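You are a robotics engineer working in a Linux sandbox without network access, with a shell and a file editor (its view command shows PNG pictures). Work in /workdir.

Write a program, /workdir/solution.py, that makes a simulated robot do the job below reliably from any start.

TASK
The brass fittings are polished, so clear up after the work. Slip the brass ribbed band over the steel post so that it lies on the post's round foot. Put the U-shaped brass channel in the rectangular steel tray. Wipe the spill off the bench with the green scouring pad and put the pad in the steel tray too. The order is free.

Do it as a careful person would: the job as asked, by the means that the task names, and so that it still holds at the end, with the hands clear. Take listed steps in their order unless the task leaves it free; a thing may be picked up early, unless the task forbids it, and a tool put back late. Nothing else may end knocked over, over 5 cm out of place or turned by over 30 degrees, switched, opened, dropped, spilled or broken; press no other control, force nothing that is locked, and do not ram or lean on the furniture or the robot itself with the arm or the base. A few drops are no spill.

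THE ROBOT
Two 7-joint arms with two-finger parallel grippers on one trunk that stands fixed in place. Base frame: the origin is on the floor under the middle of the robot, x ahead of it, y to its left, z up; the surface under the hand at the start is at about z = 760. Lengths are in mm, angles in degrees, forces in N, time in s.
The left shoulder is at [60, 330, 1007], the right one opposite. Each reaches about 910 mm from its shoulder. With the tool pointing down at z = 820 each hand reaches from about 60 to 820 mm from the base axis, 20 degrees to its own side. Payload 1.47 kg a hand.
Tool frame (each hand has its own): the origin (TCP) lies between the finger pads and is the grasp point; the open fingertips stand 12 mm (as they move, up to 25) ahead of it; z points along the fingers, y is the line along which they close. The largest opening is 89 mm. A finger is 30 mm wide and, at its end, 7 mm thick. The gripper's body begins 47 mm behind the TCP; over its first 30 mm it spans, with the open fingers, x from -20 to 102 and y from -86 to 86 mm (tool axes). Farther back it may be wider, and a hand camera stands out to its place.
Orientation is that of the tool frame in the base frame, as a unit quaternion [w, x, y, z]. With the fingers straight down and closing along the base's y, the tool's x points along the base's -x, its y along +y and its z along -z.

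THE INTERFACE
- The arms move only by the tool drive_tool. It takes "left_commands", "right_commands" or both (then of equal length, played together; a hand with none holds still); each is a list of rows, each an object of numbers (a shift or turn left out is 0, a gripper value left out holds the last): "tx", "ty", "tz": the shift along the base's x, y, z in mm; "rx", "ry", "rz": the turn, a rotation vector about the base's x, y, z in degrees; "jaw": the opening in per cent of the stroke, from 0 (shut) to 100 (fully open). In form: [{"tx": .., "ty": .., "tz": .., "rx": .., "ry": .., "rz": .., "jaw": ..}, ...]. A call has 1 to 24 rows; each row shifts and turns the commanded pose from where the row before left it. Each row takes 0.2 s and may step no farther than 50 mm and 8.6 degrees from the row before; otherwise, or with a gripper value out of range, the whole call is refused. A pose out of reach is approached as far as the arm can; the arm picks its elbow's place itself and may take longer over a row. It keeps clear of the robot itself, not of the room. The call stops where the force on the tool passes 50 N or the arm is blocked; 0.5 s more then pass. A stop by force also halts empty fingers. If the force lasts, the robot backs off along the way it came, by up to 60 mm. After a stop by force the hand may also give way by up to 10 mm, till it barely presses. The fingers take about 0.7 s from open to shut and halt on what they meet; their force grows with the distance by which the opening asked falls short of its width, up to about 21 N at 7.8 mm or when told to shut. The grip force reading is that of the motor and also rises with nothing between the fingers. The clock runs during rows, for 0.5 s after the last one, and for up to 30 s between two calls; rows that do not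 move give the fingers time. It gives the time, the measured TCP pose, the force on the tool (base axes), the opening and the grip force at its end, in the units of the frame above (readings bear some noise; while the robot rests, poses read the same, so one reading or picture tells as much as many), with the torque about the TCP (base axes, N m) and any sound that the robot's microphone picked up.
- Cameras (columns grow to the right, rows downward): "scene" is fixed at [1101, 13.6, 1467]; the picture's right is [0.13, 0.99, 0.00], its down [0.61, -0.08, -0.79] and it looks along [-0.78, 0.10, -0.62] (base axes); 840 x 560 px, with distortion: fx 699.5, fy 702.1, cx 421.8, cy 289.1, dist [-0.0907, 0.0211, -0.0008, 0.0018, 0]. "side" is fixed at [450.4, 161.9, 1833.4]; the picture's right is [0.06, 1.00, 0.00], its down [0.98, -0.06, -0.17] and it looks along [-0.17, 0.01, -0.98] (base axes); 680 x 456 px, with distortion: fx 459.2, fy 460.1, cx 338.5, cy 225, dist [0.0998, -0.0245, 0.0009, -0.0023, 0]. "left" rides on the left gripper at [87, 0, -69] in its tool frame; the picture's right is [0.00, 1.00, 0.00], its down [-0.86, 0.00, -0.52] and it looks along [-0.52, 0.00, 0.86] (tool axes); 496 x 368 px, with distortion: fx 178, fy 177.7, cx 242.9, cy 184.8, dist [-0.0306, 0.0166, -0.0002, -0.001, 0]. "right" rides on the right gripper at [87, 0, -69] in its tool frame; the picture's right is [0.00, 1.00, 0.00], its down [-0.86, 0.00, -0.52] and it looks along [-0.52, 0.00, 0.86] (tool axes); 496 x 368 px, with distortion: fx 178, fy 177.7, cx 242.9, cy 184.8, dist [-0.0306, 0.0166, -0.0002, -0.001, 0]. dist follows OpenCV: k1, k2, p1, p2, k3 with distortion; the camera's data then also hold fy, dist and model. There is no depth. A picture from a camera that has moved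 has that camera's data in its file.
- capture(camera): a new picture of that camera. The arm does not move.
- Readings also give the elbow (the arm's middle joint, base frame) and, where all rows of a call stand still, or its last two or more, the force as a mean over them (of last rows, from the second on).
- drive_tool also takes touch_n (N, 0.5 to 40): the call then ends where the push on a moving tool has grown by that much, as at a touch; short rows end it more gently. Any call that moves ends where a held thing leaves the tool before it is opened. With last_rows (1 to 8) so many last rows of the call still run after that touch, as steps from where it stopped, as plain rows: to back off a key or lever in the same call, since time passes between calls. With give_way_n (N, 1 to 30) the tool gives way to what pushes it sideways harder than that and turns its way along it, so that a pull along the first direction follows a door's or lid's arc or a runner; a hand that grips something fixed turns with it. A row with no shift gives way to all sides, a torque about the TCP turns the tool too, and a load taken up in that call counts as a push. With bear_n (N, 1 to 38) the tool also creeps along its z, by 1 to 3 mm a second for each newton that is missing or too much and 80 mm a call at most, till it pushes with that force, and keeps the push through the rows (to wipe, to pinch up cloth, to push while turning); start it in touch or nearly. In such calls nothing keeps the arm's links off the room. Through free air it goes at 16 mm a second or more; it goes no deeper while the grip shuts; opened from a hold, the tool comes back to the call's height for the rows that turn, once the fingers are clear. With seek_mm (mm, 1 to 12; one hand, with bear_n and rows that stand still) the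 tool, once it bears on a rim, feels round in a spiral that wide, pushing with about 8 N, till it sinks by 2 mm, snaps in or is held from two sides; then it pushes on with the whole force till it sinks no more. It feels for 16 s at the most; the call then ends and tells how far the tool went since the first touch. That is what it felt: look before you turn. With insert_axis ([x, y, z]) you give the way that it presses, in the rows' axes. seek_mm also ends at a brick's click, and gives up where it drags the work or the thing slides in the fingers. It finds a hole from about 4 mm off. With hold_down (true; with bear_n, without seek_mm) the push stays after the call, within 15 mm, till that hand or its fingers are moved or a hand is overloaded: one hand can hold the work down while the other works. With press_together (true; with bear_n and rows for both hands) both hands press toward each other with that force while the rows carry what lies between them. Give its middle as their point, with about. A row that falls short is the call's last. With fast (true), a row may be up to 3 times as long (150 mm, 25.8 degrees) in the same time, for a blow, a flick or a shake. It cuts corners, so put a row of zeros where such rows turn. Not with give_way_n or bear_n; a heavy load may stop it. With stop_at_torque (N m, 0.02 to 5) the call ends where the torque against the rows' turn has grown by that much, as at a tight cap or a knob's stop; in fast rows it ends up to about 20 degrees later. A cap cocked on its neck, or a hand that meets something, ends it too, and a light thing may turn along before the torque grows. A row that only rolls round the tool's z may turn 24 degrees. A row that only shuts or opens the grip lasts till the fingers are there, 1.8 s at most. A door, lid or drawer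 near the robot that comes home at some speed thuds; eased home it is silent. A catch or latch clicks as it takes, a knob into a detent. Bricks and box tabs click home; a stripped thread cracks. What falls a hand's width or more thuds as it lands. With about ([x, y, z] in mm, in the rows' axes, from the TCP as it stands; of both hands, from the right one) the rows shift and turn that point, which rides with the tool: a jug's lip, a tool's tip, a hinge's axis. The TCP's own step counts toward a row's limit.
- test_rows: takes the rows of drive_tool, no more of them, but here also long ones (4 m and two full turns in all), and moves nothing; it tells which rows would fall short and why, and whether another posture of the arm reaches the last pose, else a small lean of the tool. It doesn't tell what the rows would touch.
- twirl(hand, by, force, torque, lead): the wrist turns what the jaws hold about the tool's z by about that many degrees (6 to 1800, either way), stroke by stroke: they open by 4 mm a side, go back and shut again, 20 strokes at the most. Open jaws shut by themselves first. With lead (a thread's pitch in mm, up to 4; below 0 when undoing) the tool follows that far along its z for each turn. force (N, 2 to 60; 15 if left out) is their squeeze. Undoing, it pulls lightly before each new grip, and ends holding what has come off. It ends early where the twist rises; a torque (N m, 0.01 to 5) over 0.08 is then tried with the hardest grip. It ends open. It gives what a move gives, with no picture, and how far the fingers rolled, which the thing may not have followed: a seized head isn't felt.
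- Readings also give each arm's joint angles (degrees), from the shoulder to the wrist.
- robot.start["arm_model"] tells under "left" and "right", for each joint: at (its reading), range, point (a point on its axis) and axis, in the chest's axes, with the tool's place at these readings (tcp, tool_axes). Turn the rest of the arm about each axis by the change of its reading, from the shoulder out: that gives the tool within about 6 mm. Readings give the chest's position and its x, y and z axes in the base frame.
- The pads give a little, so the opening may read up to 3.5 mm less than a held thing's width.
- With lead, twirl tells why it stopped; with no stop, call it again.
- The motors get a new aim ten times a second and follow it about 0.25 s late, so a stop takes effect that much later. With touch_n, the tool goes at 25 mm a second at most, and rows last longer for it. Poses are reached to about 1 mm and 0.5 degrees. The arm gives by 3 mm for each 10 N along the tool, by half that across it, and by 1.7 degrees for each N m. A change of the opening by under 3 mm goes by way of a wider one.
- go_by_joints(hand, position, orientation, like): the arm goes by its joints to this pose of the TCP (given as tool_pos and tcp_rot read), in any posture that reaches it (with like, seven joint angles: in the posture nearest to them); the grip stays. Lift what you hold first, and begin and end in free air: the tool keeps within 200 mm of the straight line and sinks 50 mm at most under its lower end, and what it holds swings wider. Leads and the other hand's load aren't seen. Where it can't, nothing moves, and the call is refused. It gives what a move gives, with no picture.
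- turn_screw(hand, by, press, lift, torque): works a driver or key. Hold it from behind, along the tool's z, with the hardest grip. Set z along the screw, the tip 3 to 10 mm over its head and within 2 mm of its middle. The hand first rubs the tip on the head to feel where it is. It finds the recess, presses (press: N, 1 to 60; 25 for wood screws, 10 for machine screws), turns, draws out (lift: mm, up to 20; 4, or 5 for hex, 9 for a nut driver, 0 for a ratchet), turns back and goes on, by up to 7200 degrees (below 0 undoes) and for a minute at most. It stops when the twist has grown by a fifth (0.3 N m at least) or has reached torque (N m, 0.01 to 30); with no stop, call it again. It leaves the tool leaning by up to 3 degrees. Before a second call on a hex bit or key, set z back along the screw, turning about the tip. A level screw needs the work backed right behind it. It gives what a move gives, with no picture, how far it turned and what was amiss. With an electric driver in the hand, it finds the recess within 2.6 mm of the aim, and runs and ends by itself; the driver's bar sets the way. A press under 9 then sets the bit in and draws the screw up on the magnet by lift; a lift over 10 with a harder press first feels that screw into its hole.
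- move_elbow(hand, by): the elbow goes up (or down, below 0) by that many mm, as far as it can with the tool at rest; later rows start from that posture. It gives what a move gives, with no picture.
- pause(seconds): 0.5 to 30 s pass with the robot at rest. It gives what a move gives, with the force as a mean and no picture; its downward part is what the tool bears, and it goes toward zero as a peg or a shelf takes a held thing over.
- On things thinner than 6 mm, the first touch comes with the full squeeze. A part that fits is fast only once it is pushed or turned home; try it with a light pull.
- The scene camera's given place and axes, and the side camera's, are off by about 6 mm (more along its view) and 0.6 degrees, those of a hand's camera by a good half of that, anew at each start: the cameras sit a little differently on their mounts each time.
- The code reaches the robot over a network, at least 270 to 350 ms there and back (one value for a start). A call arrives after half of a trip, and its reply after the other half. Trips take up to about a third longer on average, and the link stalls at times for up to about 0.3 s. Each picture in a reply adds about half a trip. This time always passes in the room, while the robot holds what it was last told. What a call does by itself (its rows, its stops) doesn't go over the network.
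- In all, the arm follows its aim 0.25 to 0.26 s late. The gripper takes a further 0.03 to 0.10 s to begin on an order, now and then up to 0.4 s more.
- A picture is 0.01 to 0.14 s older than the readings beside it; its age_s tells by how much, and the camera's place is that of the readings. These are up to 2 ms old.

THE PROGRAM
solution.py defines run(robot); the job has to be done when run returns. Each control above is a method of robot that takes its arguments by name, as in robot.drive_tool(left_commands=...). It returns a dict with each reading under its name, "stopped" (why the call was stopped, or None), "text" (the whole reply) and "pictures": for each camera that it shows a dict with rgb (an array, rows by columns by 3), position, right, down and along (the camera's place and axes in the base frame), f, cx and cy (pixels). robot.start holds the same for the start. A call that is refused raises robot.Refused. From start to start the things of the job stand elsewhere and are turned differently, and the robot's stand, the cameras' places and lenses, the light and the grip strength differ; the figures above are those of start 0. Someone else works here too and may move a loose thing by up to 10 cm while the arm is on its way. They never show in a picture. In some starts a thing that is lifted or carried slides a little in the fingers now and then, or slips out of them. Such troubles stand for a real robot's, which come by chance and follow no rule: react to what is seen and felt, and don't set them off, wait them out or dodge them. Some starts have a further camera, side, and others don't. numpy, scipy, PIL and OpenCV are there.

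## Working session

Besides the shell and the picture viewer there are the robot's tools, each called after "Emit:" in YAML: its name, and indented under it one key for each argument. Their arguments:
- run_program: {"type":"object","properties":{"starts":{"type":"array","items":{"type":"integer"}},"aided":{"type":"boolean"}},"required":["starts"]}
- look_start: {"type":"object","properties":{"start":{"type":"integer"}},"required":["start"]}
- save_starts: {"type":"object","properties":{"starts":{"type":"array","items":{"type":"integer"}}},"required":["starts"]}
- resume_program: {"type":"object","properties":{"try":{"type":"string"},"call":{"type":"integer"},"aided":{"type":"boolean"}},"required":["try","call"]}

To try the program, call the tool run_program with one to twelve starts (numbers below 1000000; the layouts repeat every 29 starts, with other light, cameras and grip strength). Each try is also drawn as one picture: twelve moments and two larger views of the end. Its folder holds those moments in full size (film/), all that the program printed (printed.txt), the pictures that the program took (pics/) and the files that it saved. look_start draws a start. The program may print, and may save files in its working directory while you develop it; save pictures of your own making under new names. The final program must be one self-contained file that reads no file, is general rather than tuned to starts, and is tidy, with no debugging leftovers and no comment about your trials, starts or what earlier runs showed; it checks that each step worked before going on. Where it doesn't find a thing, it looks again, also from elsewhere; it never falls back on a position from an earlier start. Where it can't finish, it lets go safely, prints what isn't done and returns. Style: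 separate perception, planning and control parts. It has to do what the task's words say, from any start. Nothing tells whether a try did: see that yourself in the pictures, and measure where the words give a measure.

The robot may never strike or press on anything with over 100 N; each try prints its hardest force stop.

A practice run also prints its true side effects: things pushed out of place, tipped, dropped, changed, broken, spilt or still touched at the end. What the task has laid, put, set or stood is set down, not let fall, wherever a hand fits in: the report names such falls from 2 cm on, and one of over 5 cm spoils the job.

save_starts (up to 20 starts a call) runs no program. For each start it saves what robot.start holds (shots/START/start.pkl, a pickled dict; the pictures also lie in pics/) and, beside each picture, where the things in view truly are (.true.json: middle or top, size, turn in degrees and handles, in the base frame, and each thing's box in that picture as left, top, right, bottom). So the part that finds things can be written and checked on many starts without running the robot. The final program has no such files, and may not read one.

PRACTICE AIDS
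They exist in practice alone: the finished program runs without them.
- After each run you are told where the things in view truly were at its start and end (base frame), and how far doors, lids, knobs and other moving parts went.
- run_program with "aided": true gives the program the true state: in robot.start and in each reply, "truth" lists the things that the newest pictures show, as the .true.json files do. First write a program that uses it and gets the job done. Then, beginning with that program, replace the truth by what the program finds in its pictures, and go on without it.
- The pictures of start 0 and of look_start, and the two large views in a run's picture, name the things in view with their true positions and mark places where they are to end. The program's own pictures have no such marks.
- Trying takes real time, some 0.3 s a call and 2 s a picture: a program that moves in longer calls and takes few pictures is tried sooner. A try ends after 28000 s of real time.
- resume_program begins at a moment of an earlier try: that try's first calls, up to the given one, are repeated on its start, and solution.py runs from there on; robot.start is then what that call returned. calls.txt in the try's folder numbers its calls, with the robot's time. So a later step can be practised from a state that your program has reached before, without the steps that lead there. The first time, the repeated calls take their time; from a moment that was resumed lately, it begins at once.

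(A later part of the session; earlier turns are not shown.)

```bash
cd /workdir && cat src/a_common.py src/b_view.py
```

```text
"""Clear up after polishing: channel into the tray, band onto the post, wipe, pad into the tray.

Lengths are in mm and angles in degrees; places are in the robot's base frame.
The file has three parts: perception, planning and control.
"""
import copy
import itertools
from dataclasses import dataclass, replace

import cv2
import numpy as np
from scipy import ndimage, optimize
from scipy.spatial.transform import Rotation

# ======================================================================================
# Sizes of the things
# ======================================================================================

BENCH_Z = 760.0
POST_RADIUS, POST_BORE, POST_HEIGHT = 19.0, 17.0, 166.0
FOOT_RADIUS, FOOT_HEIGHT = 50.0, 6.0
BAND_RADIUS, BAND_HEIGHT = 40.5, 30.0
CHANNEL_LENGTH, CHANNEL_WIDTH, CHANNEL_TALL, CHANNEL_LOW, CHANNEL_SHEET = 80.0, 60.0, 40.0, 12.0, 2.0
TRAY_LENGTH, TRAY_WIDTH, TRAY_HEIGHT, TRAY_FLOOR = 260.0, 180.0, 40.0, 4.0
PAD_LENGTH, PAD_WIDTH, PAD_THICKNESS = 100.0, 70.0, 7.0
FULL_OPENING = 89.0


def heading(yaw):
    """The level unit vector that points along yaw."""
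    return np.array([np.cos(np.radians(yaw)), np.sin(np.radians(yaw)), 0.0])


def turn(axes, angles):
    return Rotation.from_euler(axes, angles, degrees=True).as_matrix()


def box_corners(low, high):
    return np.array(list(itertools.product(*zip(low, high))), float)


def box_surface(low, high, spacing=10.0):
    ticks = [np.linspace(a, b, int(np.ceil((b - a) / spacing)) + 1) for a, b in zip(low, high)]
    points = np.stack(np.meshgrid(*ticks, indexing="ij"), -1).reshape(-1, 3)
    return points[((points == low) | (points == high)).any(axis=1)]


def flat_distance(a, b):
    return float(np.hypot(a[0] - b[0], a[1] - b[1]))


def fingertip_reach(opening):
    """How far the fingertips stand ahead of the TCP; they swing forward as they close."""
    return 25.0 - 13.0 * (opening / FULL_OPENING) ** 3


# ======================================================================================
# Perception
# ======================================================================================

class Grid:
    """A level raster over the bench; rows run along x and columns along y."""

    def __init__(self, low, high, step):
        self.low, self.step = np.array(low[:2], float), float(step)
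        self.x, self.y = np.meshgrid(np.arange(low[0], high[0], step), np.arange(low[1], high[1], step),
                                     indexing="ij")
        self.shape = self.x.shape

    @classmethod
    def around(cls, centre, reach, step):
        centre = np.asarray(centre[:2], float)
        return cls(centre - reach, centre + reach, step)

    def points(self, z):
        return np.stack([self.x, self.y, np.full(self.shape, float(z))], -1)

    def place(self, cell):
        return self.low + self.step * np.asarray(cell, float)

    def distance(self, point):
        return np.hypot(self.x - point[0], self.y - point[1])

    def sample(self, image, points):
        cells = (np.asarray(points)[..., :2] - self.low) / self.step
        return ndimage.map_coordinates(image, np.moveaxis(cells, -1, 0), order=1, mode="nearest")


WORK_AREA = ((180.0, -460.0), (900.0, 800.0))


class Camera:
    """A lens with its place; a correction is a shift and a turn along the camera's own axes."""

    def __init__(self, picture, correction=np.zeros(6)):
        given = Rotation.from_matrix(np.array([picture[k] for k in ("right", "down", "along")]).T)
        self.origin = np.asarray(picture["position"], float) + given.apply(correction[:3])
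        self.axes = (given * Rotation.from_rotvec(correction[3:], degrees=True)).as_matrix()
        self.focal = np.array([picture["f"], picture.get("fy", picture["f"])], float)
        self.centre = np.array([picture["cx"], picture["cy"]], float)
        self.distortion = np.asarray(picture.get("dist", np.zeros(5)), float)

    def project(self, points):
        """Pixels (column, row) of points; those far outside the view land outside the picture."""
        local = (np.asarray(points, float) - self.origin) @ self.axes
        x, y = np.moveaxis(local[..., :2] / np.maximum(local[..., 2:], 1.0), -1, 0)
        k1, k2, p1, p2, k3 = self.distortion
        r2 = np.minimum(x * x + y * y, 3.5)
        gain = 1 + r2 * (k1 + r2 * (k2 + r2 * k3))
        bent = np.stack([x * gain + 2 * p1 * x * y + p2 * (r2 + 2 * x * x),
                         y * gain + p1 * (r2 + 2 * y * y) + 2 * p2 * x * y], -1)
        return np.clip(bent * self.focal + self.centre, -3000, 3000)

    def on_plane(self, pixels, z):
        """Where the rays through the pixels meet the level plane at height z."""
        matrix = np.array([[self.focal[0], 0, self.centre[0]], [0, self.focal[1], self.centre[1]], [0, 0, 1]])
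        ideal = cv2.undistortPoints(np.asarray(pixels, float).reshape(-1, 1, 2), matrix, self.distortion)[:, 0]
        rays = np.c_[ideal, np.ones(len(ideal))] @ self.axes.T
        return self.origin + rays * ((z - self.origin[2]) / np.minimum(rays[:, 2], -1e-3))[:, None]

    def pixel_size(self, points):
        """The length that one pixel covers on a level surface at these points."""
        rays = np.asarray(points, float) - self.origin
        length = np.linalg.norm(rays, axis=-1)
        depth = np.maximum(rays @ self.axes[:, 2], 1.0)
        return depth / self.focal[0] * np.sqrt(depth / np.maximum(-rays[..., 2], 1.0)) * (length / depth) ** 0.25


class View(Camera):
    """A picture, with its colours expressed relative to the bench so that light and tint drop out."""

    def __init__(self, name, picture, correction=np.zeros(6), hand=None):
        super().__init__(picture, correction)
        self.name, self.picture, self.hand = name, picture, hand
        rgb = np.asarray(picture["rgb"], np.float32)[..., :3]
        self.valid = self._unobstructed(rgb.shape[:2])
        self.log = np.log(rgb + 6.0)
        self.log -= self._bench_colour()
        self.light = self.log.mean(axis=2)
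        self.red = self.log[..., 0] - self.log[..., 1]
        self.blue = self.log[..., 2] - self.log[..., 1]

    def corrected(self, correction):
        return View(self.name, self.picture, correction, self.hand)

    def without(self, points):
        """The same view, blind where the convex body with these corners stands."""
        view = copy.copy(self)
        view.valid = self.valid.copy()
        ahead = points[(points - self.origin) @ self.axes[:, 2] > 15]
        if len(ahead):
            cv2.fillConvexPoly(view.valid, cv2.convexHull(self.project(ahead).astype(np.int32)), 0)
        return view

    def _unobstructed(self, shape):
        """All of the picture but the gripper that carries the camera."""
        mask = np.ones(shape, np.uint8)
        if self.hand is not None:
            position, axes, opening = self.hand
            half, tip = opening / 2, fingertip_reach(opening)
            parts = [box_corners((-20, -60, -60), (22, 60, -46))]
            for side in (np.array([1, 1, 1]), np.array([1, -1, 1])):
                parts.append(side * box_corners((-15, half, -30), (15, half + 9, tip)))
                parts.append(side * np.r_[box_corners((-15, half, tip - 40), (15, half + 17, tip - 28)),
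                                          box_corners((-10, 15, -60), (10, 42 + half, -56 + tip))])
            for part in parts:
                outline = cv2.convexHull(self.project(position + part @ axes.T).astype(np.int32))
                cv2.fillConvexPoly(mask, outline, 0)
            body_row = self.project(position + axes @ np.array([22.0, 0.0, -46.0]))[1]
            mask[int(body_row):] = 0
            mask = cv2.erode(mask, np.ones((7, 7), np.uint8))
        return mask.astype(np.float32)

    def _bench_colour(self):
        """The commonest colour on the part of the work area that is in view."""
        points = Grid((300, -400), (700, 620), 8).points(BENCH_Z)
        weight = self.read(self.valid, points) / self.pixel_size(points) ** 2
        colours = self.read(self.log, points)[weight > 0]
        weight = weight[weight > 0]
        if len(weight) < 50:
            return np.median(self.log[self.valid > 0], axis=0)
        tints = np.c_[colours[:, 0] - colours[:, 1], colours[:, 2] - colours[:, 1]]
        weight = weight * np.clip(tints[:, 0] - tints[:, 1], 0.02, 0.3) * (colours.mean(axis=1) > 4.0)
        weight += 1e-9
        counts, reds, blues = np.histogram2d(*tints.T, bins=100, range=[(-0.4, 0.6), (-0.8, 0.2)], weights=weight)
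        peak = np.unravel_index(ndimage.gaussian_filter(counts, 2).argmax(), counts.shape)
        near = np.linalg.norm(tints - [reds[peak[0]], blues[peak[1]]], axis=1) < 0.05
        return np.median(colours[near] if near.any() else colours, axis=0)

    def read(self, image, points):
        """The image's values at a two-dimensional array of points; zero outside the picture."""
        pixels = self.project(points).astype(np.float32)
        return cv2.remap(image, pixels[..., 0], pixels[..., 1], cv2.INTER_LINEAR)

    def seen(self, points, coarsest=4.0):
        return (self.read(self.valid, points) > 0.99) & (self.pixel_size(points) < coarsest)

    def brass(self):
        """How surely each pixel is brass, from 0 to 1."""
        yellow = -self.blue - 1.5 * np.maximum(self.red - 0.12, 0) - 2.0 * np.maximum(-self.red - 0.22, 0)
        yellow += np.clip(self.red, 0, 0.06) * np.clip(-self.light / 0.5, 0, 1)
        return np.clip((yellow - 0.07) / 0.11, 0, 1) * self.valid

    def steel(self):
        """How surely each pixel is the tray's grey, from 0 to 1."""
        return np.clip(self.blue - self.red - 0.08, 0, 0.12) / 0.12 * (self.light > -1.3) * self.valid

    def green(self):
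        """How surely each pixel is the scouring pad's green, from 0 to 1."""
        return np.clip((-self.red - 0.21) / 0.15, 0, 1) * (self.blue < 0.08) * self.valid


def bench_texture(view, grid):
    """The view's fine detail laid out on the grid, and where the view shows it sharply."""
    points = grid.points(BENCH_Z)
    flat = view.read(view.light, points)
    detail = cv2.GaussianBlur(flat, (0, 0), 0.8) - cv2.GaussianBlur(flat, (0, 0), 5)
    return np.tanh(12 * detail), view.seen(points, 2.8)


def texture_matches(first, second, grid, reach):
    """Pairs of places at which two textures show the same patch of the bench."""
    textures, seen = zip(first, second)
    half, slack = 14, int(reach / grid.step)
    inside = ndimage.minimum_filter(seen[0] & seen[1], 2 * half + 5)
    pairs = []
    for i in range(half + slack, grid.shape[0] - half - slack, 20):
        for j in range(half + slack, grid.shape[1] - half - slack, 20):
            if not inside[i, j]:
                continue
            patch = textures[0][i - half:i + half + 1, j - half:j + half + 1]
            window = textures[1][i - half - slack:i + half + slack + 1, j - half - slack:j + half + slack + 1]
            score = cv2.matchTemplate(window, patch, cv2.TM_CCOEFF_NORMED)
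            a, b = np.unravel_index(score.argmax(), score.shape)
            if score[a, b] < 0.55 or not (0 < a < 2 * slack and 0 < b < 2 * slack):
                continue
            lines = np.array([score[a - 1:a + 2, b], score[a, b - 1:b + 2]])
            curvature = 2 * lines[:, 1] - lines[:, 0] - lines[:, 2]
            if curvature.min() > 0.02:
                shift = np.array([a, b]) - slack + (lines[:, 2] - lines[:, 0]) / (2 * curvature)
                pairs.append([[*grid.place((i, j)), BENCH_Z], [*grid.place(shift + (i, j)), BENCH_Z]])
    return np.array(pairs).reshape(-1, 2, 3)


def calibrate(views):
    """Corrections for the cameras' mounts that make all the views agree on the bench's texture."""
    names = sorted({view.name for view in views})
    doubt = np.array([[3.5] * 3 + [0.35] * 3 if name == "left" else [8.0] * 3 + [0.6] * 3 for name in names])
    grid = Grid(*WORK_AREA, 1.5)
    found = np.zeros((len(names), 6))
    for reach, tolerance in ((36, 3.0), (9, 0.6)):
        views = [view.corrected(found[names.index(view.name)]) for view in views]
        textures = [bench_texture(view, grid) for view in views]
        links = []
        for i, j in itertools.combinations(range(len(views)), 2):
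            pairs = texture_matches(textures[i], textures[j], grid, reach)
            if len(pairs):
                links.append((i, j, views[i].project(pairs[:, 0]), views[j].project(pairs[:, 1])))

        def misfit(values):
            values = values.reshape(-1, 6)
            cameras = [Camera(view.picture, values[names.index(view.name)]) for view in views]
            gaps = [(cameras[i].on_plane(a, BENCH_Z) - cameras[j].on_plane(b, BENCH_Z))[:, :2].ravel()
                    for i, j, a, b in links]
            return np.concatenate(gaps + [tolerance * (values / doubt).ravel()])

        found = optimize.least_squares(misfit, found.ravel(), loss="cauchy", f_scale=tolerance,
                                       x_scale=doubt.ravel(), ftol=1e-4, max_nfev=25).x.reshape(-1, 6)
    return dict(zip(names, found))
```

```bash
cd /workdir && cat src/c_find.py
```

```text
@dataclass
class Thing:
    """Where a thing's middle is, how it is turned, and how well the pictures agree with that."""
    position: np.ndarray
    axes: np.ndarray
    score: float

    @property
    def yaw(self):
        return float(np.degrees(np.arctan2(self.axes[1, 0], self.axes[0, 0])))

    def carry(self, points):
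        return self.position + np.asarray(points, float) @ self.axes.T


def view_weights(views, points):
    return np.array([view.seen(points) / np.maximum(view.pixel_size(points), 1.2) ** 2 for view in views])


def fuse(views, grid, z, image_of):
    """The mean of one kind of image over the views, laid out on the level plane at height z."""
    points = grid.points(z)
    weights = view_weights(views, points)
    layers = np.array([view.read(image_of(view), points) for view in views])
    return ((weights * layers).sum(axis=0) / (weights.sum(axis=0) + 0.02)).astype(np.float32)


def edge_field(views, grid, z):
    """Edges at height z as complex numbers: the size is their strength, the angle twice their normal's."""
    points = grid.points(z)
    weights = view_weights(views, points)
    field = np.zeros(grid.shape, complex)
    for view, weight in zip(views, weights):
        squares = 0
        for image, gain in ((view.light, 1.0), (view.blue, 2.0)):
            flat = cv2.GaussianBlur(view.read(image, points), (0, 0), 0.8)
            along_x, along_y = np.gradient(flat * gain, grid.step)
            squares = squares + (along_x + 1j * along_y) ** 2
        field += ndimage.minimum_filter(weight, 5) * squares / (np.abs(squares) + 0.025 ** 2)
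    return field / (weights.sum(axis=0) + 0.02)


def circle_outline(radius):
    angles = np.linspace(0, 2 * np.pi, 90, endpoint=False)
    return radius * np.c_[np.cos(angles), np.sin(angles)], angles


def tray_outline(yaw):
    """Points on the straight parts of the tray's rim, with the directions of their normals."""
    points, normals = [], []
    for side, (out, along) in enumerate([(TRAY_LENGTH, TRAY_WIDTH), (TRAY_WIDTH, TRAY_LENGTH)] * 2):
        for offset in np.arange(-along / 2 + 15, along / 2 - 14, 3.0):
            points.append((out / 2 - 1.5) * heading(yaw + 90 * side) + offset * heading(yaw + 90 * side + 90))
            normals.append(np.radians(yaw + 90 * side))
    return np.array(points)[:, :2], np.array(normals)


def outline_score(field, grid, centre, outline):
    points, normals = outline
    return float(np.mean((grid.sample(field, centre + points) * np.exp(-2j * normals)).real))


def outline_scores(field, grid, outline):
    """outline_score for every cell of the grid as the centre."""
    points, normals = outline
    cells = np.round(points / grid.step).astype(int)
    half = np.abs(cells).max()
    kernel = np.zeros((2 * half + 1,) * 2, complex)
    np.add.at(kernel, tuple((cells + half).T), np.exp(2j * normals) / len(normals))
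    return sum(cv2.filter2D(part(field).astype(np.float32), -1, part(kernel).astype(np.float32),
                            borderType=cv2.BORDER_CONSTANT) for part in (np.real, np.imag))


def climb(score, start, steps):
    """The parameters near start with the highest score, and that score."""
    start, steps = np.asarray(start, float), np.asarray(steps, float)
    result = optimize.minimize(lambda u: -score(start + steps * u), np.zeros(len(start)), method="Nelder-Mead",
                               options=dict(initial_simplex=np.r_[np.zeros((1, len(start))), np.eye(len(start))],
                                            xatol=0.04, fatol=1e-3, maxfev=70 * len(start)))
    return start + steps * result.x, -float(result.fun)


def search_grid(near, reach, step):
    return Grid(*WORK_AREA, step) if near is None else Grid.around(near, reach, step)


def find_post(views, near=None):
    """The post, by the rim of its foot and the mouth of its tube; the position is the foot's top."""
    rings = ((BENCH_Z + FOOT_HEIGHT - 1, circle_outline(FOOT_RADIUS)),
             (BENCH_Z + POST_HEIGHT, circle_outline(POST_BORE + 0.5)))
    grid = search_grid(near, 190, 2.5)
    foot, mouth = (outline_scores(edge_field(views, grid, z), grid, outline) for z, outline in rings)
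    scores = foot + 0.7 * ndimage.maximum_filter(mouth, 3)
    guess = grid.place(np.unravel_index(scores.argmax(), grid.shape))
    grid = Grid.around(guess, 66, 1.0)
    fields = [ndimage.gaussian_filter(edge_field(views, grid, z), 1.0) for z, _ in rings]
    centre, score = climb(lambda c: np.mean([outline_score(field, grid, c, outline)
                                             for field, (_, outline) in zip(fields, rings)]), guess, (2, 2))
    return Thing(np.r_[centre, BENCH_Z + FOOT_HEIGHT], np.eye(3), score)


def find_tray(views, near=None):
    """The tray, by its rim and its grey; the position is the middle of its floor."""
    grid = search_grid(near, 290, 2.5)
    field = ndimage.gaussian_filter(edge_field(views, grid, BENCH_Z + TRAY_HEIGHT), 1.0)
    grey = ndimage.uniform_filter(fuse(views, grid, BENCH_Z + TRAY_HEIGHT, View.steel), int(150 / grid.step))
    yaws = np.arange(0, 180, 2.5)
    scores = np.array([outline_scores(field, grid, tray_outline(yaw)) for yaw in yaws]) * np.clip(2 * grey, 0, 1)
    best = np.unravel_index(scores.argmax(), scores.shape)
    pose, score = climb(lambda p: outline_score(field, grid, p[:2], tray_outline(p[2])),
                        [*grid.place(best[1:]), yaws[best[0]]], (2, 2, 1))
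    return Thing(np.r_[pose[:2], BENCH_Z + TRAY_FLOOR], turn("z", pose[2]), min(score, 1.5 * scores[best]))


def band_parts():
    """The ribbed band as convex pieces around its middle."""
    profile = np.array([(35.0, -15.0), (39.2, -6.5), (39.2, 6.5), (35.0, 15.0), (33.0, 15.0), (33.0, -15.0)])
    spokes = [np.outer(profile[:, 0], heading(yaw)) + np.outer(profile[:, 1], (0, 0, 1)) for yaw in range(0, 361, 15)]
    return np.array([np.r_[a, b] for a, b in zip(spokes, spokes[1:])])


def channel_parts():
    """The channel's floor, tall wall and low wall, around the middle of its bounding box."""
    x, y, z = CHANNEL_LENGTH / 2, CHANNEL_WIDTH / 2, CHANNEL_TALL / 2
    return np.array([box_corners((-x, -y, -z), (x, y, CHANNEL_SHEET - z)),
                     box_corners((-x, y - CHANNEL_SHEET, -z), (x, y, z)),
                     box_corners((-x, -y, -z), (x, CHANNEL_SHEET - y, CHANNEL_LOW - z))])


SHAPES = {"band": band_parts(), "channel": channel_parts(),
          "pad": box_corners((-0.5,) * 3, (0.5,) * 3)[None] * (PAD_LENGTH, PAD_WIDTH, PAD_THICKNESS)}
CHANNEL_SLOPE = np.degrees(np.arctan2(CHANNEL_TALL - CHANNEL_LOW, CHANNEL_WIDTH - CHANNEL_SHEET))
RESTING_TURNS = {"band": [np.eye(3), turn("x", 90)],
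                 "channel": [np.eye(3), turn("x", -90), turn("x", 180 - CHANNEL_SLOPE), turn("y", 90), turn("y", -90)]}


def past_post(views, post):
    """The views without the post's tube, which hides things and mirrors their colours."""
    ring = np.c_[circle_outline(POST_RADIUS + 1.5)[0][::6], np.zeros(15)] + post.position
    tube = np.concatenate([ring + (0, 0, height) for height in np.linspace(0, POST_HEIGHT - FOOT_HEIGHT, 9)])
    return [view.without(tube) for view in views]


class Silhouette:
    """The brass that some views show around one place, for comparing with a shape's outline."""

    def __init__(self, views, centre, reach=62):
        self.windows = []
        for view in views:
            size = view.valid.shape[::-1]
            pixels = view.project(centre + box_corners((-reach, -reach, -25), (reach, reach, 35)))
            low = np.clip(pixels.min(axis=0), 0, size).astype(int)
            high = np.clip(pixels.max(axis=0), 0, size).astype(int)
            if (high - low).min() < 12:
                continue
            crop = np.s_[low[1]:high[1], low[0]:high[0]]
            self.windows.append((view, low, view.brass()[crop], view.valid[crop]))

    def overlap(self, parts):
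        """How well the parts' outline matches the brass, from 0 to 1."""
        shared = total = 0.0
        for view, low, brass, valid in self.windows:
            drawn = np.zeros((3 * brass.shape[0], 3 * brass.shape[1]), np.uint8)
            for corners in np.round(((view.project(parts) - low) * 3 + 1) * 8).astype(np.int32):
                cv2.fillConvexPoly(drawn, cv2.convexHull(corners), 255, shift=3)
            drawn = cv2.resize(drawn, brass.shape[::-1], interpolation=cv2.INTER_AREA).astype(np.float32)
            drawn = cv2.GaussianBlur(drawn, (5, 5), 0.8) * valid / 255
            shared += float((drawn * brass).sum())
            total += float((drawn * drawn).sum() + (brass * brass).sum())
        return 2 * shared / (total + 20)


def resting(kind, rest, x, y, yaw, floor):
    axes = turn("z", yaw) @ rest
    return Thing(np.array([x, y, floor - (SHAPES[kind] @ axes[2]).min()]), axes, 0.0)


def fit_resting(kind, rest, silhouette, centre, floor):
    """The best place and turn for a brass thing that rests in one given way."""
    def score(pose):
        return silhouette.overlap(resting(kind, rest, *pose, floor).carry(SHAPES[kind]))

    if kind == "band" and rest[2, 2] > 0.9:
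        pose, best = climb(lambda p: score([*p, 0]), centre[:2], (5, 5))
        return replace(resting(kind, rest, *pose, 0, floor), score=best)
    likeliest = max(range(0, 360, 15), key=lambda yaw: score([*centre[:2], yaw]))
    pose, _ = max((climb(score, [*centre[:2], likeliest + quarter], (8, 8, 15)) for quarter in (0, 90, 180, 270)),
                  key=lambda fit: fit[1])
    pose, best = climb(score, pose, (2, 2, 3))
    return replace(resting(kind, rest, *pose, floor), score=best)


def best_views(views, centre, count):
    """The views that show a place best; a hand's views come first as no arm can hide the place in them."""
    points = Grid.around(centre, 50, 10).points(BENCH_Z + 15)
    merit = [weight.mean() * (1.0 if view.hand is not None else 0.05)
             for view, weight in zip(views, view_weights(views, points))]
    return [views[i] for i in np.argsort(merit)[::-1][:count] if merit[i] > 0.25 * max(merit)]


def share_in_view(views, points):
    return float(np.any([view.seen(points) for view in views], axis=0).mean())


def inside_tray(tray, points, margin=0.0):
    local = (np.asarray(points, float) - tray.position) @ tray.axes
    return (np.abs(local[..., 0]) < TRAY_LENGTH / 2 - margin) & (np.abs(local[..., 1]) < TRAY_WIDTH / 2 - margin)


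def floor_height(point, post, tray):
    """The height of what a thing at this place lies on."""
    if inside_tray(tray, np.r_[point[:2], 0]):
        return BENCH_Z + TRAY_FLOOR
    if flat_distance(point, post.position) < FOOT_RADIUS:
        return BENCH_Z + FOOT_HEIGHT
    return BENCH_Z


def find_brass(kind, views, post, tray, near=None):
    """The band or the channel: the patch of brass whose outline suits it best, and suits it better than the other."""
    views, grid = past_post(views, post), search_grid(near, 190, 3.0)
    disc = (Grid.around((0, 0), 46.5, 3.0).distance((-1.5, -1.5)) < 45).astype(np.float32)
    area = cv2.filter2D(fuse(views, grid, BENCH_Z + 12, View.brass), -1, disc * grid.step ** 2,
                        borderType=cv2.BORDER_CONSTANT)
    area = cv2.GaussianBlur(area, (0, 0), 3)
    peaks = np.argwhere((area == ndimage.maximum_filter(area, 19)) & (area > 300))
    other = "band" if kind == "channel" else "channel"
    best = Thing(np.zeros(3), np.eye(3), 0.0)
    for cell in sorted(peaks, key=lambda cell: -area[tuple(cell)])[:4]:
        centre = np.r_[grid.place(cell), BENCH_Z + 15]
        floor = floor_height(centre, post, tray)
        silhouette = Silhouette(best_views(views, centre, 3), centre)
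        fit, rival = (fit_resting(k, RESTING_TURNS[k][0], silhouette, centre, floor) for k in (kind, other))
        if max(fit.score, rival.score) < 0.9:
            tipped = max((fit_resting(kind, rest, silhouette, centre, floor) for rest in RESTING_TURNS[kind][1:]),
                         key=lambda thing: thing.score)
            fit = tipped if tipped.score > fit.score + 0.025 else fit
        if fit.score > max(rival.score, best.score) and share_in_view(views, fit.carry(SHAPES[kind])) > 0.6:
            best = fit
    return best


def refit_brass(kind, view, thing):
    """The thing as one close view shows it, starting from where it is believed to be."""
    silhouette = Silhouette([view], thing.position)

    def moved(change):
        return Thing(thing.position + (*change[:2], 0), turn("z", change[2]) @ thing.axes, 0.0)

    change, score = climb(lambda c: silhouette.overlap(moved(c).carry(SHAPES[kind])), (0, 0, 0), (3, 3, 3))
    return replace(moved(change), score=score)


def refit_held_band(view, band):
    """The band in the fingers, by its dark outline; it can slide between them, along its x and z, and tip."""
    shade = cv2.GaussianBlur(view.light + view.blue, (0, 0), 0.8)
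    doubt = np.array([5.0, 5.0, 8.0, 8.0])

    def slid(change):
        return Thing(band.carry((change[0], 0, change[1])), band.axes @ turn("yx", change[2:]), 0.0)

    def read(image, pixels):
        return ndimage.map_coordinates(image, pixels[:, ::-1].T, order=1, mode="nearest")

    def contrast(change, depth):
        corners = view.project(slid(change).carry(SHAPES["band"].reshape(-1, 3)))
        corners = corners[cv2.convexHull(corners.astype(np.float32), returnPoints=False)[:, 0]]
        sides = np.repeat(np.roll(corners, -1, axis=0) - corners, 4, axis=0)
        pixels = np.repeat(corners, 4, axis=0) + sides * np.tile([[0.125], [0.375], [0.625], [0.875]], (len(corners), 1))
        lengths = np.linalg.norm(sides, axis=1) + 1e-9
        outward = depth * sides[:, ::-1] * (1, -1) / lengths[:, None]
        weights = lengths * read(view.valid, pixels)
        steps = np.tanh(read(shade, pixels + outward) - read(shade, pixels - outward))
        return float(weights @ steps / (weights.sum() + 1)) - 0.01 * np.sum((change / doubt) ** 2)

    fits = []
    for start in ((0, 0, 0, 0), (0, 8, 0, 0), (0, -8, 0, 0), (8, 0, 0, 0), (-8, 0, 0, 0)):
        coarse, _ = climb(lambda c: contrast(c, 7) + contrast(c, 3), start, 0.6 * doubt)
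        fits.append(climb(lambda c: contrast(c, 1.5), coarse, 0.2 * doubt))
    change, score = max(fits, key=lambda fit: fit[1])
    return replace(slid(change), score=score)


def find_pad(views, near=None):
    """The pad: its middle and the direction of its long side; the score is the share of it that shows."""
    grid = search_grid(near, 190, 1.5)
    green = fuse(views, grid, BENCH_Z + PAD_THICKNESS, View.green)
    mask = ndimage.binary_opening(ndimage.binary_closing(green > 0.4, iterations=2), iterations=4)
    labels, count = ndimage.label(mask)
    if not count:
        return Thing(np.zeros(3), np.eye(3), 0.0)
    cells = np.argwhere(labels == 1 + np.argmax(np.bincount(labels.ravel())[1:]))
    corners = cv2.boxPoints(cv2.minAreaRect(cells.astype(np.float32)))
    long_side = max(corners[1] - corners[0], corners[2] - corners[1], key=np.linalg.norm)
    yaw = np.degrees(np.arctan2(long_side[1], long_side[0]))
    share = len(cells) * grid.step ** 2 / (PAD_LENGTH * PAD_WIDTH)
    return Thing(np.r_[grid.place(cells.mean(axis=0)), BENCH_Z + PAD_THICKNESS / 2], turn("z", yaw),
                 min(share, 1 / share))



def find_bench_edge(views):
    """The x at which the bench begins; nearer than that the views show the darker floor."""
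    grid = Grid((WORK_AREA[0][0], -100), (600, 600), 3.0)
    bright = np.median(fuse(views, grid, BENCH_Z, lambda view: view.light + 1), axis=1) > 0.72
    return float(grid.x[np.argmax(ndimage.binary_opening(bright, iterations=5)), 0])


def bare_bench(views, grid):
    """The cells that at least one view shows in the bench's own colour."""
    points = grid.points(BENCH_Z)
    bare = np.zeros(grid.shape, bool)
    for view in views:
        red, blue, light = (cv2.GaussianBlur(view.read(image, points), (0, 0), 2 / grid.step)
                            for image in (view.red, view.blue, view.light))
        bare |= view.seen(points) & (np.hypot(red, blue) < 0.045) & (light > -0.5)
    return bare


def wet_cells(views, grid):
    """The cells with the tint of a film of liquid: a little greyer than the bench, or glinting."""
    tint, light = (cv2.GaussianBlur(fuse(views, grid, BENCH_Z, image_of), (0, 0), 1.2 / grid.step)
                   for image_of in (lambda view: view.blue - view.red, lambda view: view.light))
    return (tint > 0.06) & ((tint < 0.24) | (light > 0.15)) & (light > -0.45)


def find_spill(views, grid, excluded):
    """The cells of the largest wet patch that has bare bench all round it, or None."""
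    wet = ndimage.binary_opening(wet_cells(views, grid) & ~excluded, iterations=2)
    labels, count = ndimage.label(wet)
    bare = bare_bench(views, grid)
    for label in np.argsort(-np.bincount(labels.ravel())[1:])[:8] + 1 if count else ():
        patch = ndimage.binary_fill_holes(labels == label)
        outside = ndimage.distance_transform_edt(~patch) * grid.step
        surround = (outside > 8) & (outside < 20) & ~excluded
        if patch.sum() * grid.step ** 2 > 800 and surround.any() and bare[surround].mean() > 0.8:
            return patch
    return None


def footprint(grid, points, margin=0.0):
    """The cells within the margin of the points' convex outline."""
    cells = (np.reshape(points, (-1, 3))[:, 1::-1] - grid.low[::-1]) / grid.step
    outside = np.ones(grid.shape, np.uint8)
    cv2.fillConvexPoly(outside, cv2.convexHull(np.round(cells).astype(np.int32)), 0)
    return cv2.distanceTransform(outside, cv2.DIST_L2, 5) * grid.step <= margin


SMEAR_REACH = 60.0      # how far a wipe can push liquid beyond the spill


class Scene:
    """All that is known about the bench; a thing that hasn't been found is None."""

    grid = Grid(*WORK_AREA, 2.5)
    LEAST_SCORE = {"post": 0.4, "tray": 0.3, "band": 0.7, "channel": 0.7, "pad": 0.4}

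    def __init__(self, views):
        hand_views = [view for view in views if view.hand is not None]
        self.things = dict.fromkeys(self.LEAST_SCORE)
        self.edge = find_bench_edge(hand_views)
        self.spill = self.clutter = None
        for name in self.things:
            self.find(name, views)
        if self.post is None or self.tray is None:
            return
        self.find_spill(hand_views)
        foreign = ~bare_bench(self.of_bench(views), self.grid) & ~self.accounted_for(self.grid)
        if self.spill is not None:
            foreign &= ~footprint(self.grid, self.spill, 10)
        self.clutter = ndimage.binary_opening(foreign, iterations=1)

    @property
    def post(self):
        return self.things["post"]

    @property
    def tray(self):
        return self.things["tray"]

    def find(self, name, views, near=None):
        """Looks for a thing in the views and takes note of it if they show it."""
        if name in ("band", "channel") and (self.post is None or self.tray is None):
            return None
        if name in ("band", "channel"):
            thing = find_brass(name, views, self.post, self.tray, near)
        else:
            thing = {"post": find_post, "tray": find_tray, "pad": find_pad}[name](views, near)
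        if thing.score < self.LEAST_SCORE[name]:
            return None
        self.things[name] = thing
        return thing

    def accounted_for(self, grid):
        """The cells that lie off the bench or under one of the things."""
        cells = (grid.x < self.edge + 8) | (grid.distance(self.post.position) < FOOT_RADIUS + 8)
        cells |= inside_tray(self.tray, grid.points(BENCH_Z), -14)
        for name, shape in SHAPES.items():
            if self.things[name] is not None:
                cells |= footprint(grid, self.things[name].carry(shape), 8)
        return cells

    def of_bench(self, views):
        """The views without the post and the tray, whose steel has much the colour of a wet bench."""
        half = np.array([TRAY_LENGTH, TRAY_WIDTH]) / 2 + 5
        tray = self.tray.carry(box_surface((*-half, -TRAY_FLOOR), (*half, TRAY_HEIGHT), 30))
        return [view.without(tray) for view in past_post(views, self.post)]

    def find_spill(self, views):
        patch = find_spill(self.of_bench(views), self.grid, self.accounted_for(self.grid))
        self.spill = None if patch is None else self.grid.points(BENCH_Z)[patch]

    def wet_spots(self, views, area):
        """The points in and around the area that the views show wet, and the share of it that they show at all."""
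        views = self.of_bench(views)
        grid = Grid(area.min(axis=0) - SMEAR_REACH, area.max(axis=0) + SMEAR_REACH, 1.0)
        clutter = self.grid.sample(ndimage.binary_dilation(self.clutter, iterations=3).astype(np.float32),
                                   grid.points(BENCH_Z)) > 0
        around = footprint(grid, area, SMEAR_REACH) & ~self.accounted_for(grid) & (footprint(grid, area, 20) | ~clutter)
        seen = np.any([view.seen(grid.points(BENCH_Z), 2.0) for view in views], axis=0)
        wet = ndimage.binary_opening(wet_cells(views, grid) & around & seen, iterations=1)
        return grid.points(BENCH_Z)[wet], float(seen[around].mean())

    def in_tray(self, name):
        thing = self.things[name]
        return thing is not None and bool(inside_tray(self.tray, thing.carry(SHAPES[name]), -6).all())

    def band_on_post(self):
        band = self.things["band"]
        return band is not None and band.axes[2, 2] > 0.9 and flat_distance(band.position, self.post.position) < 20
```

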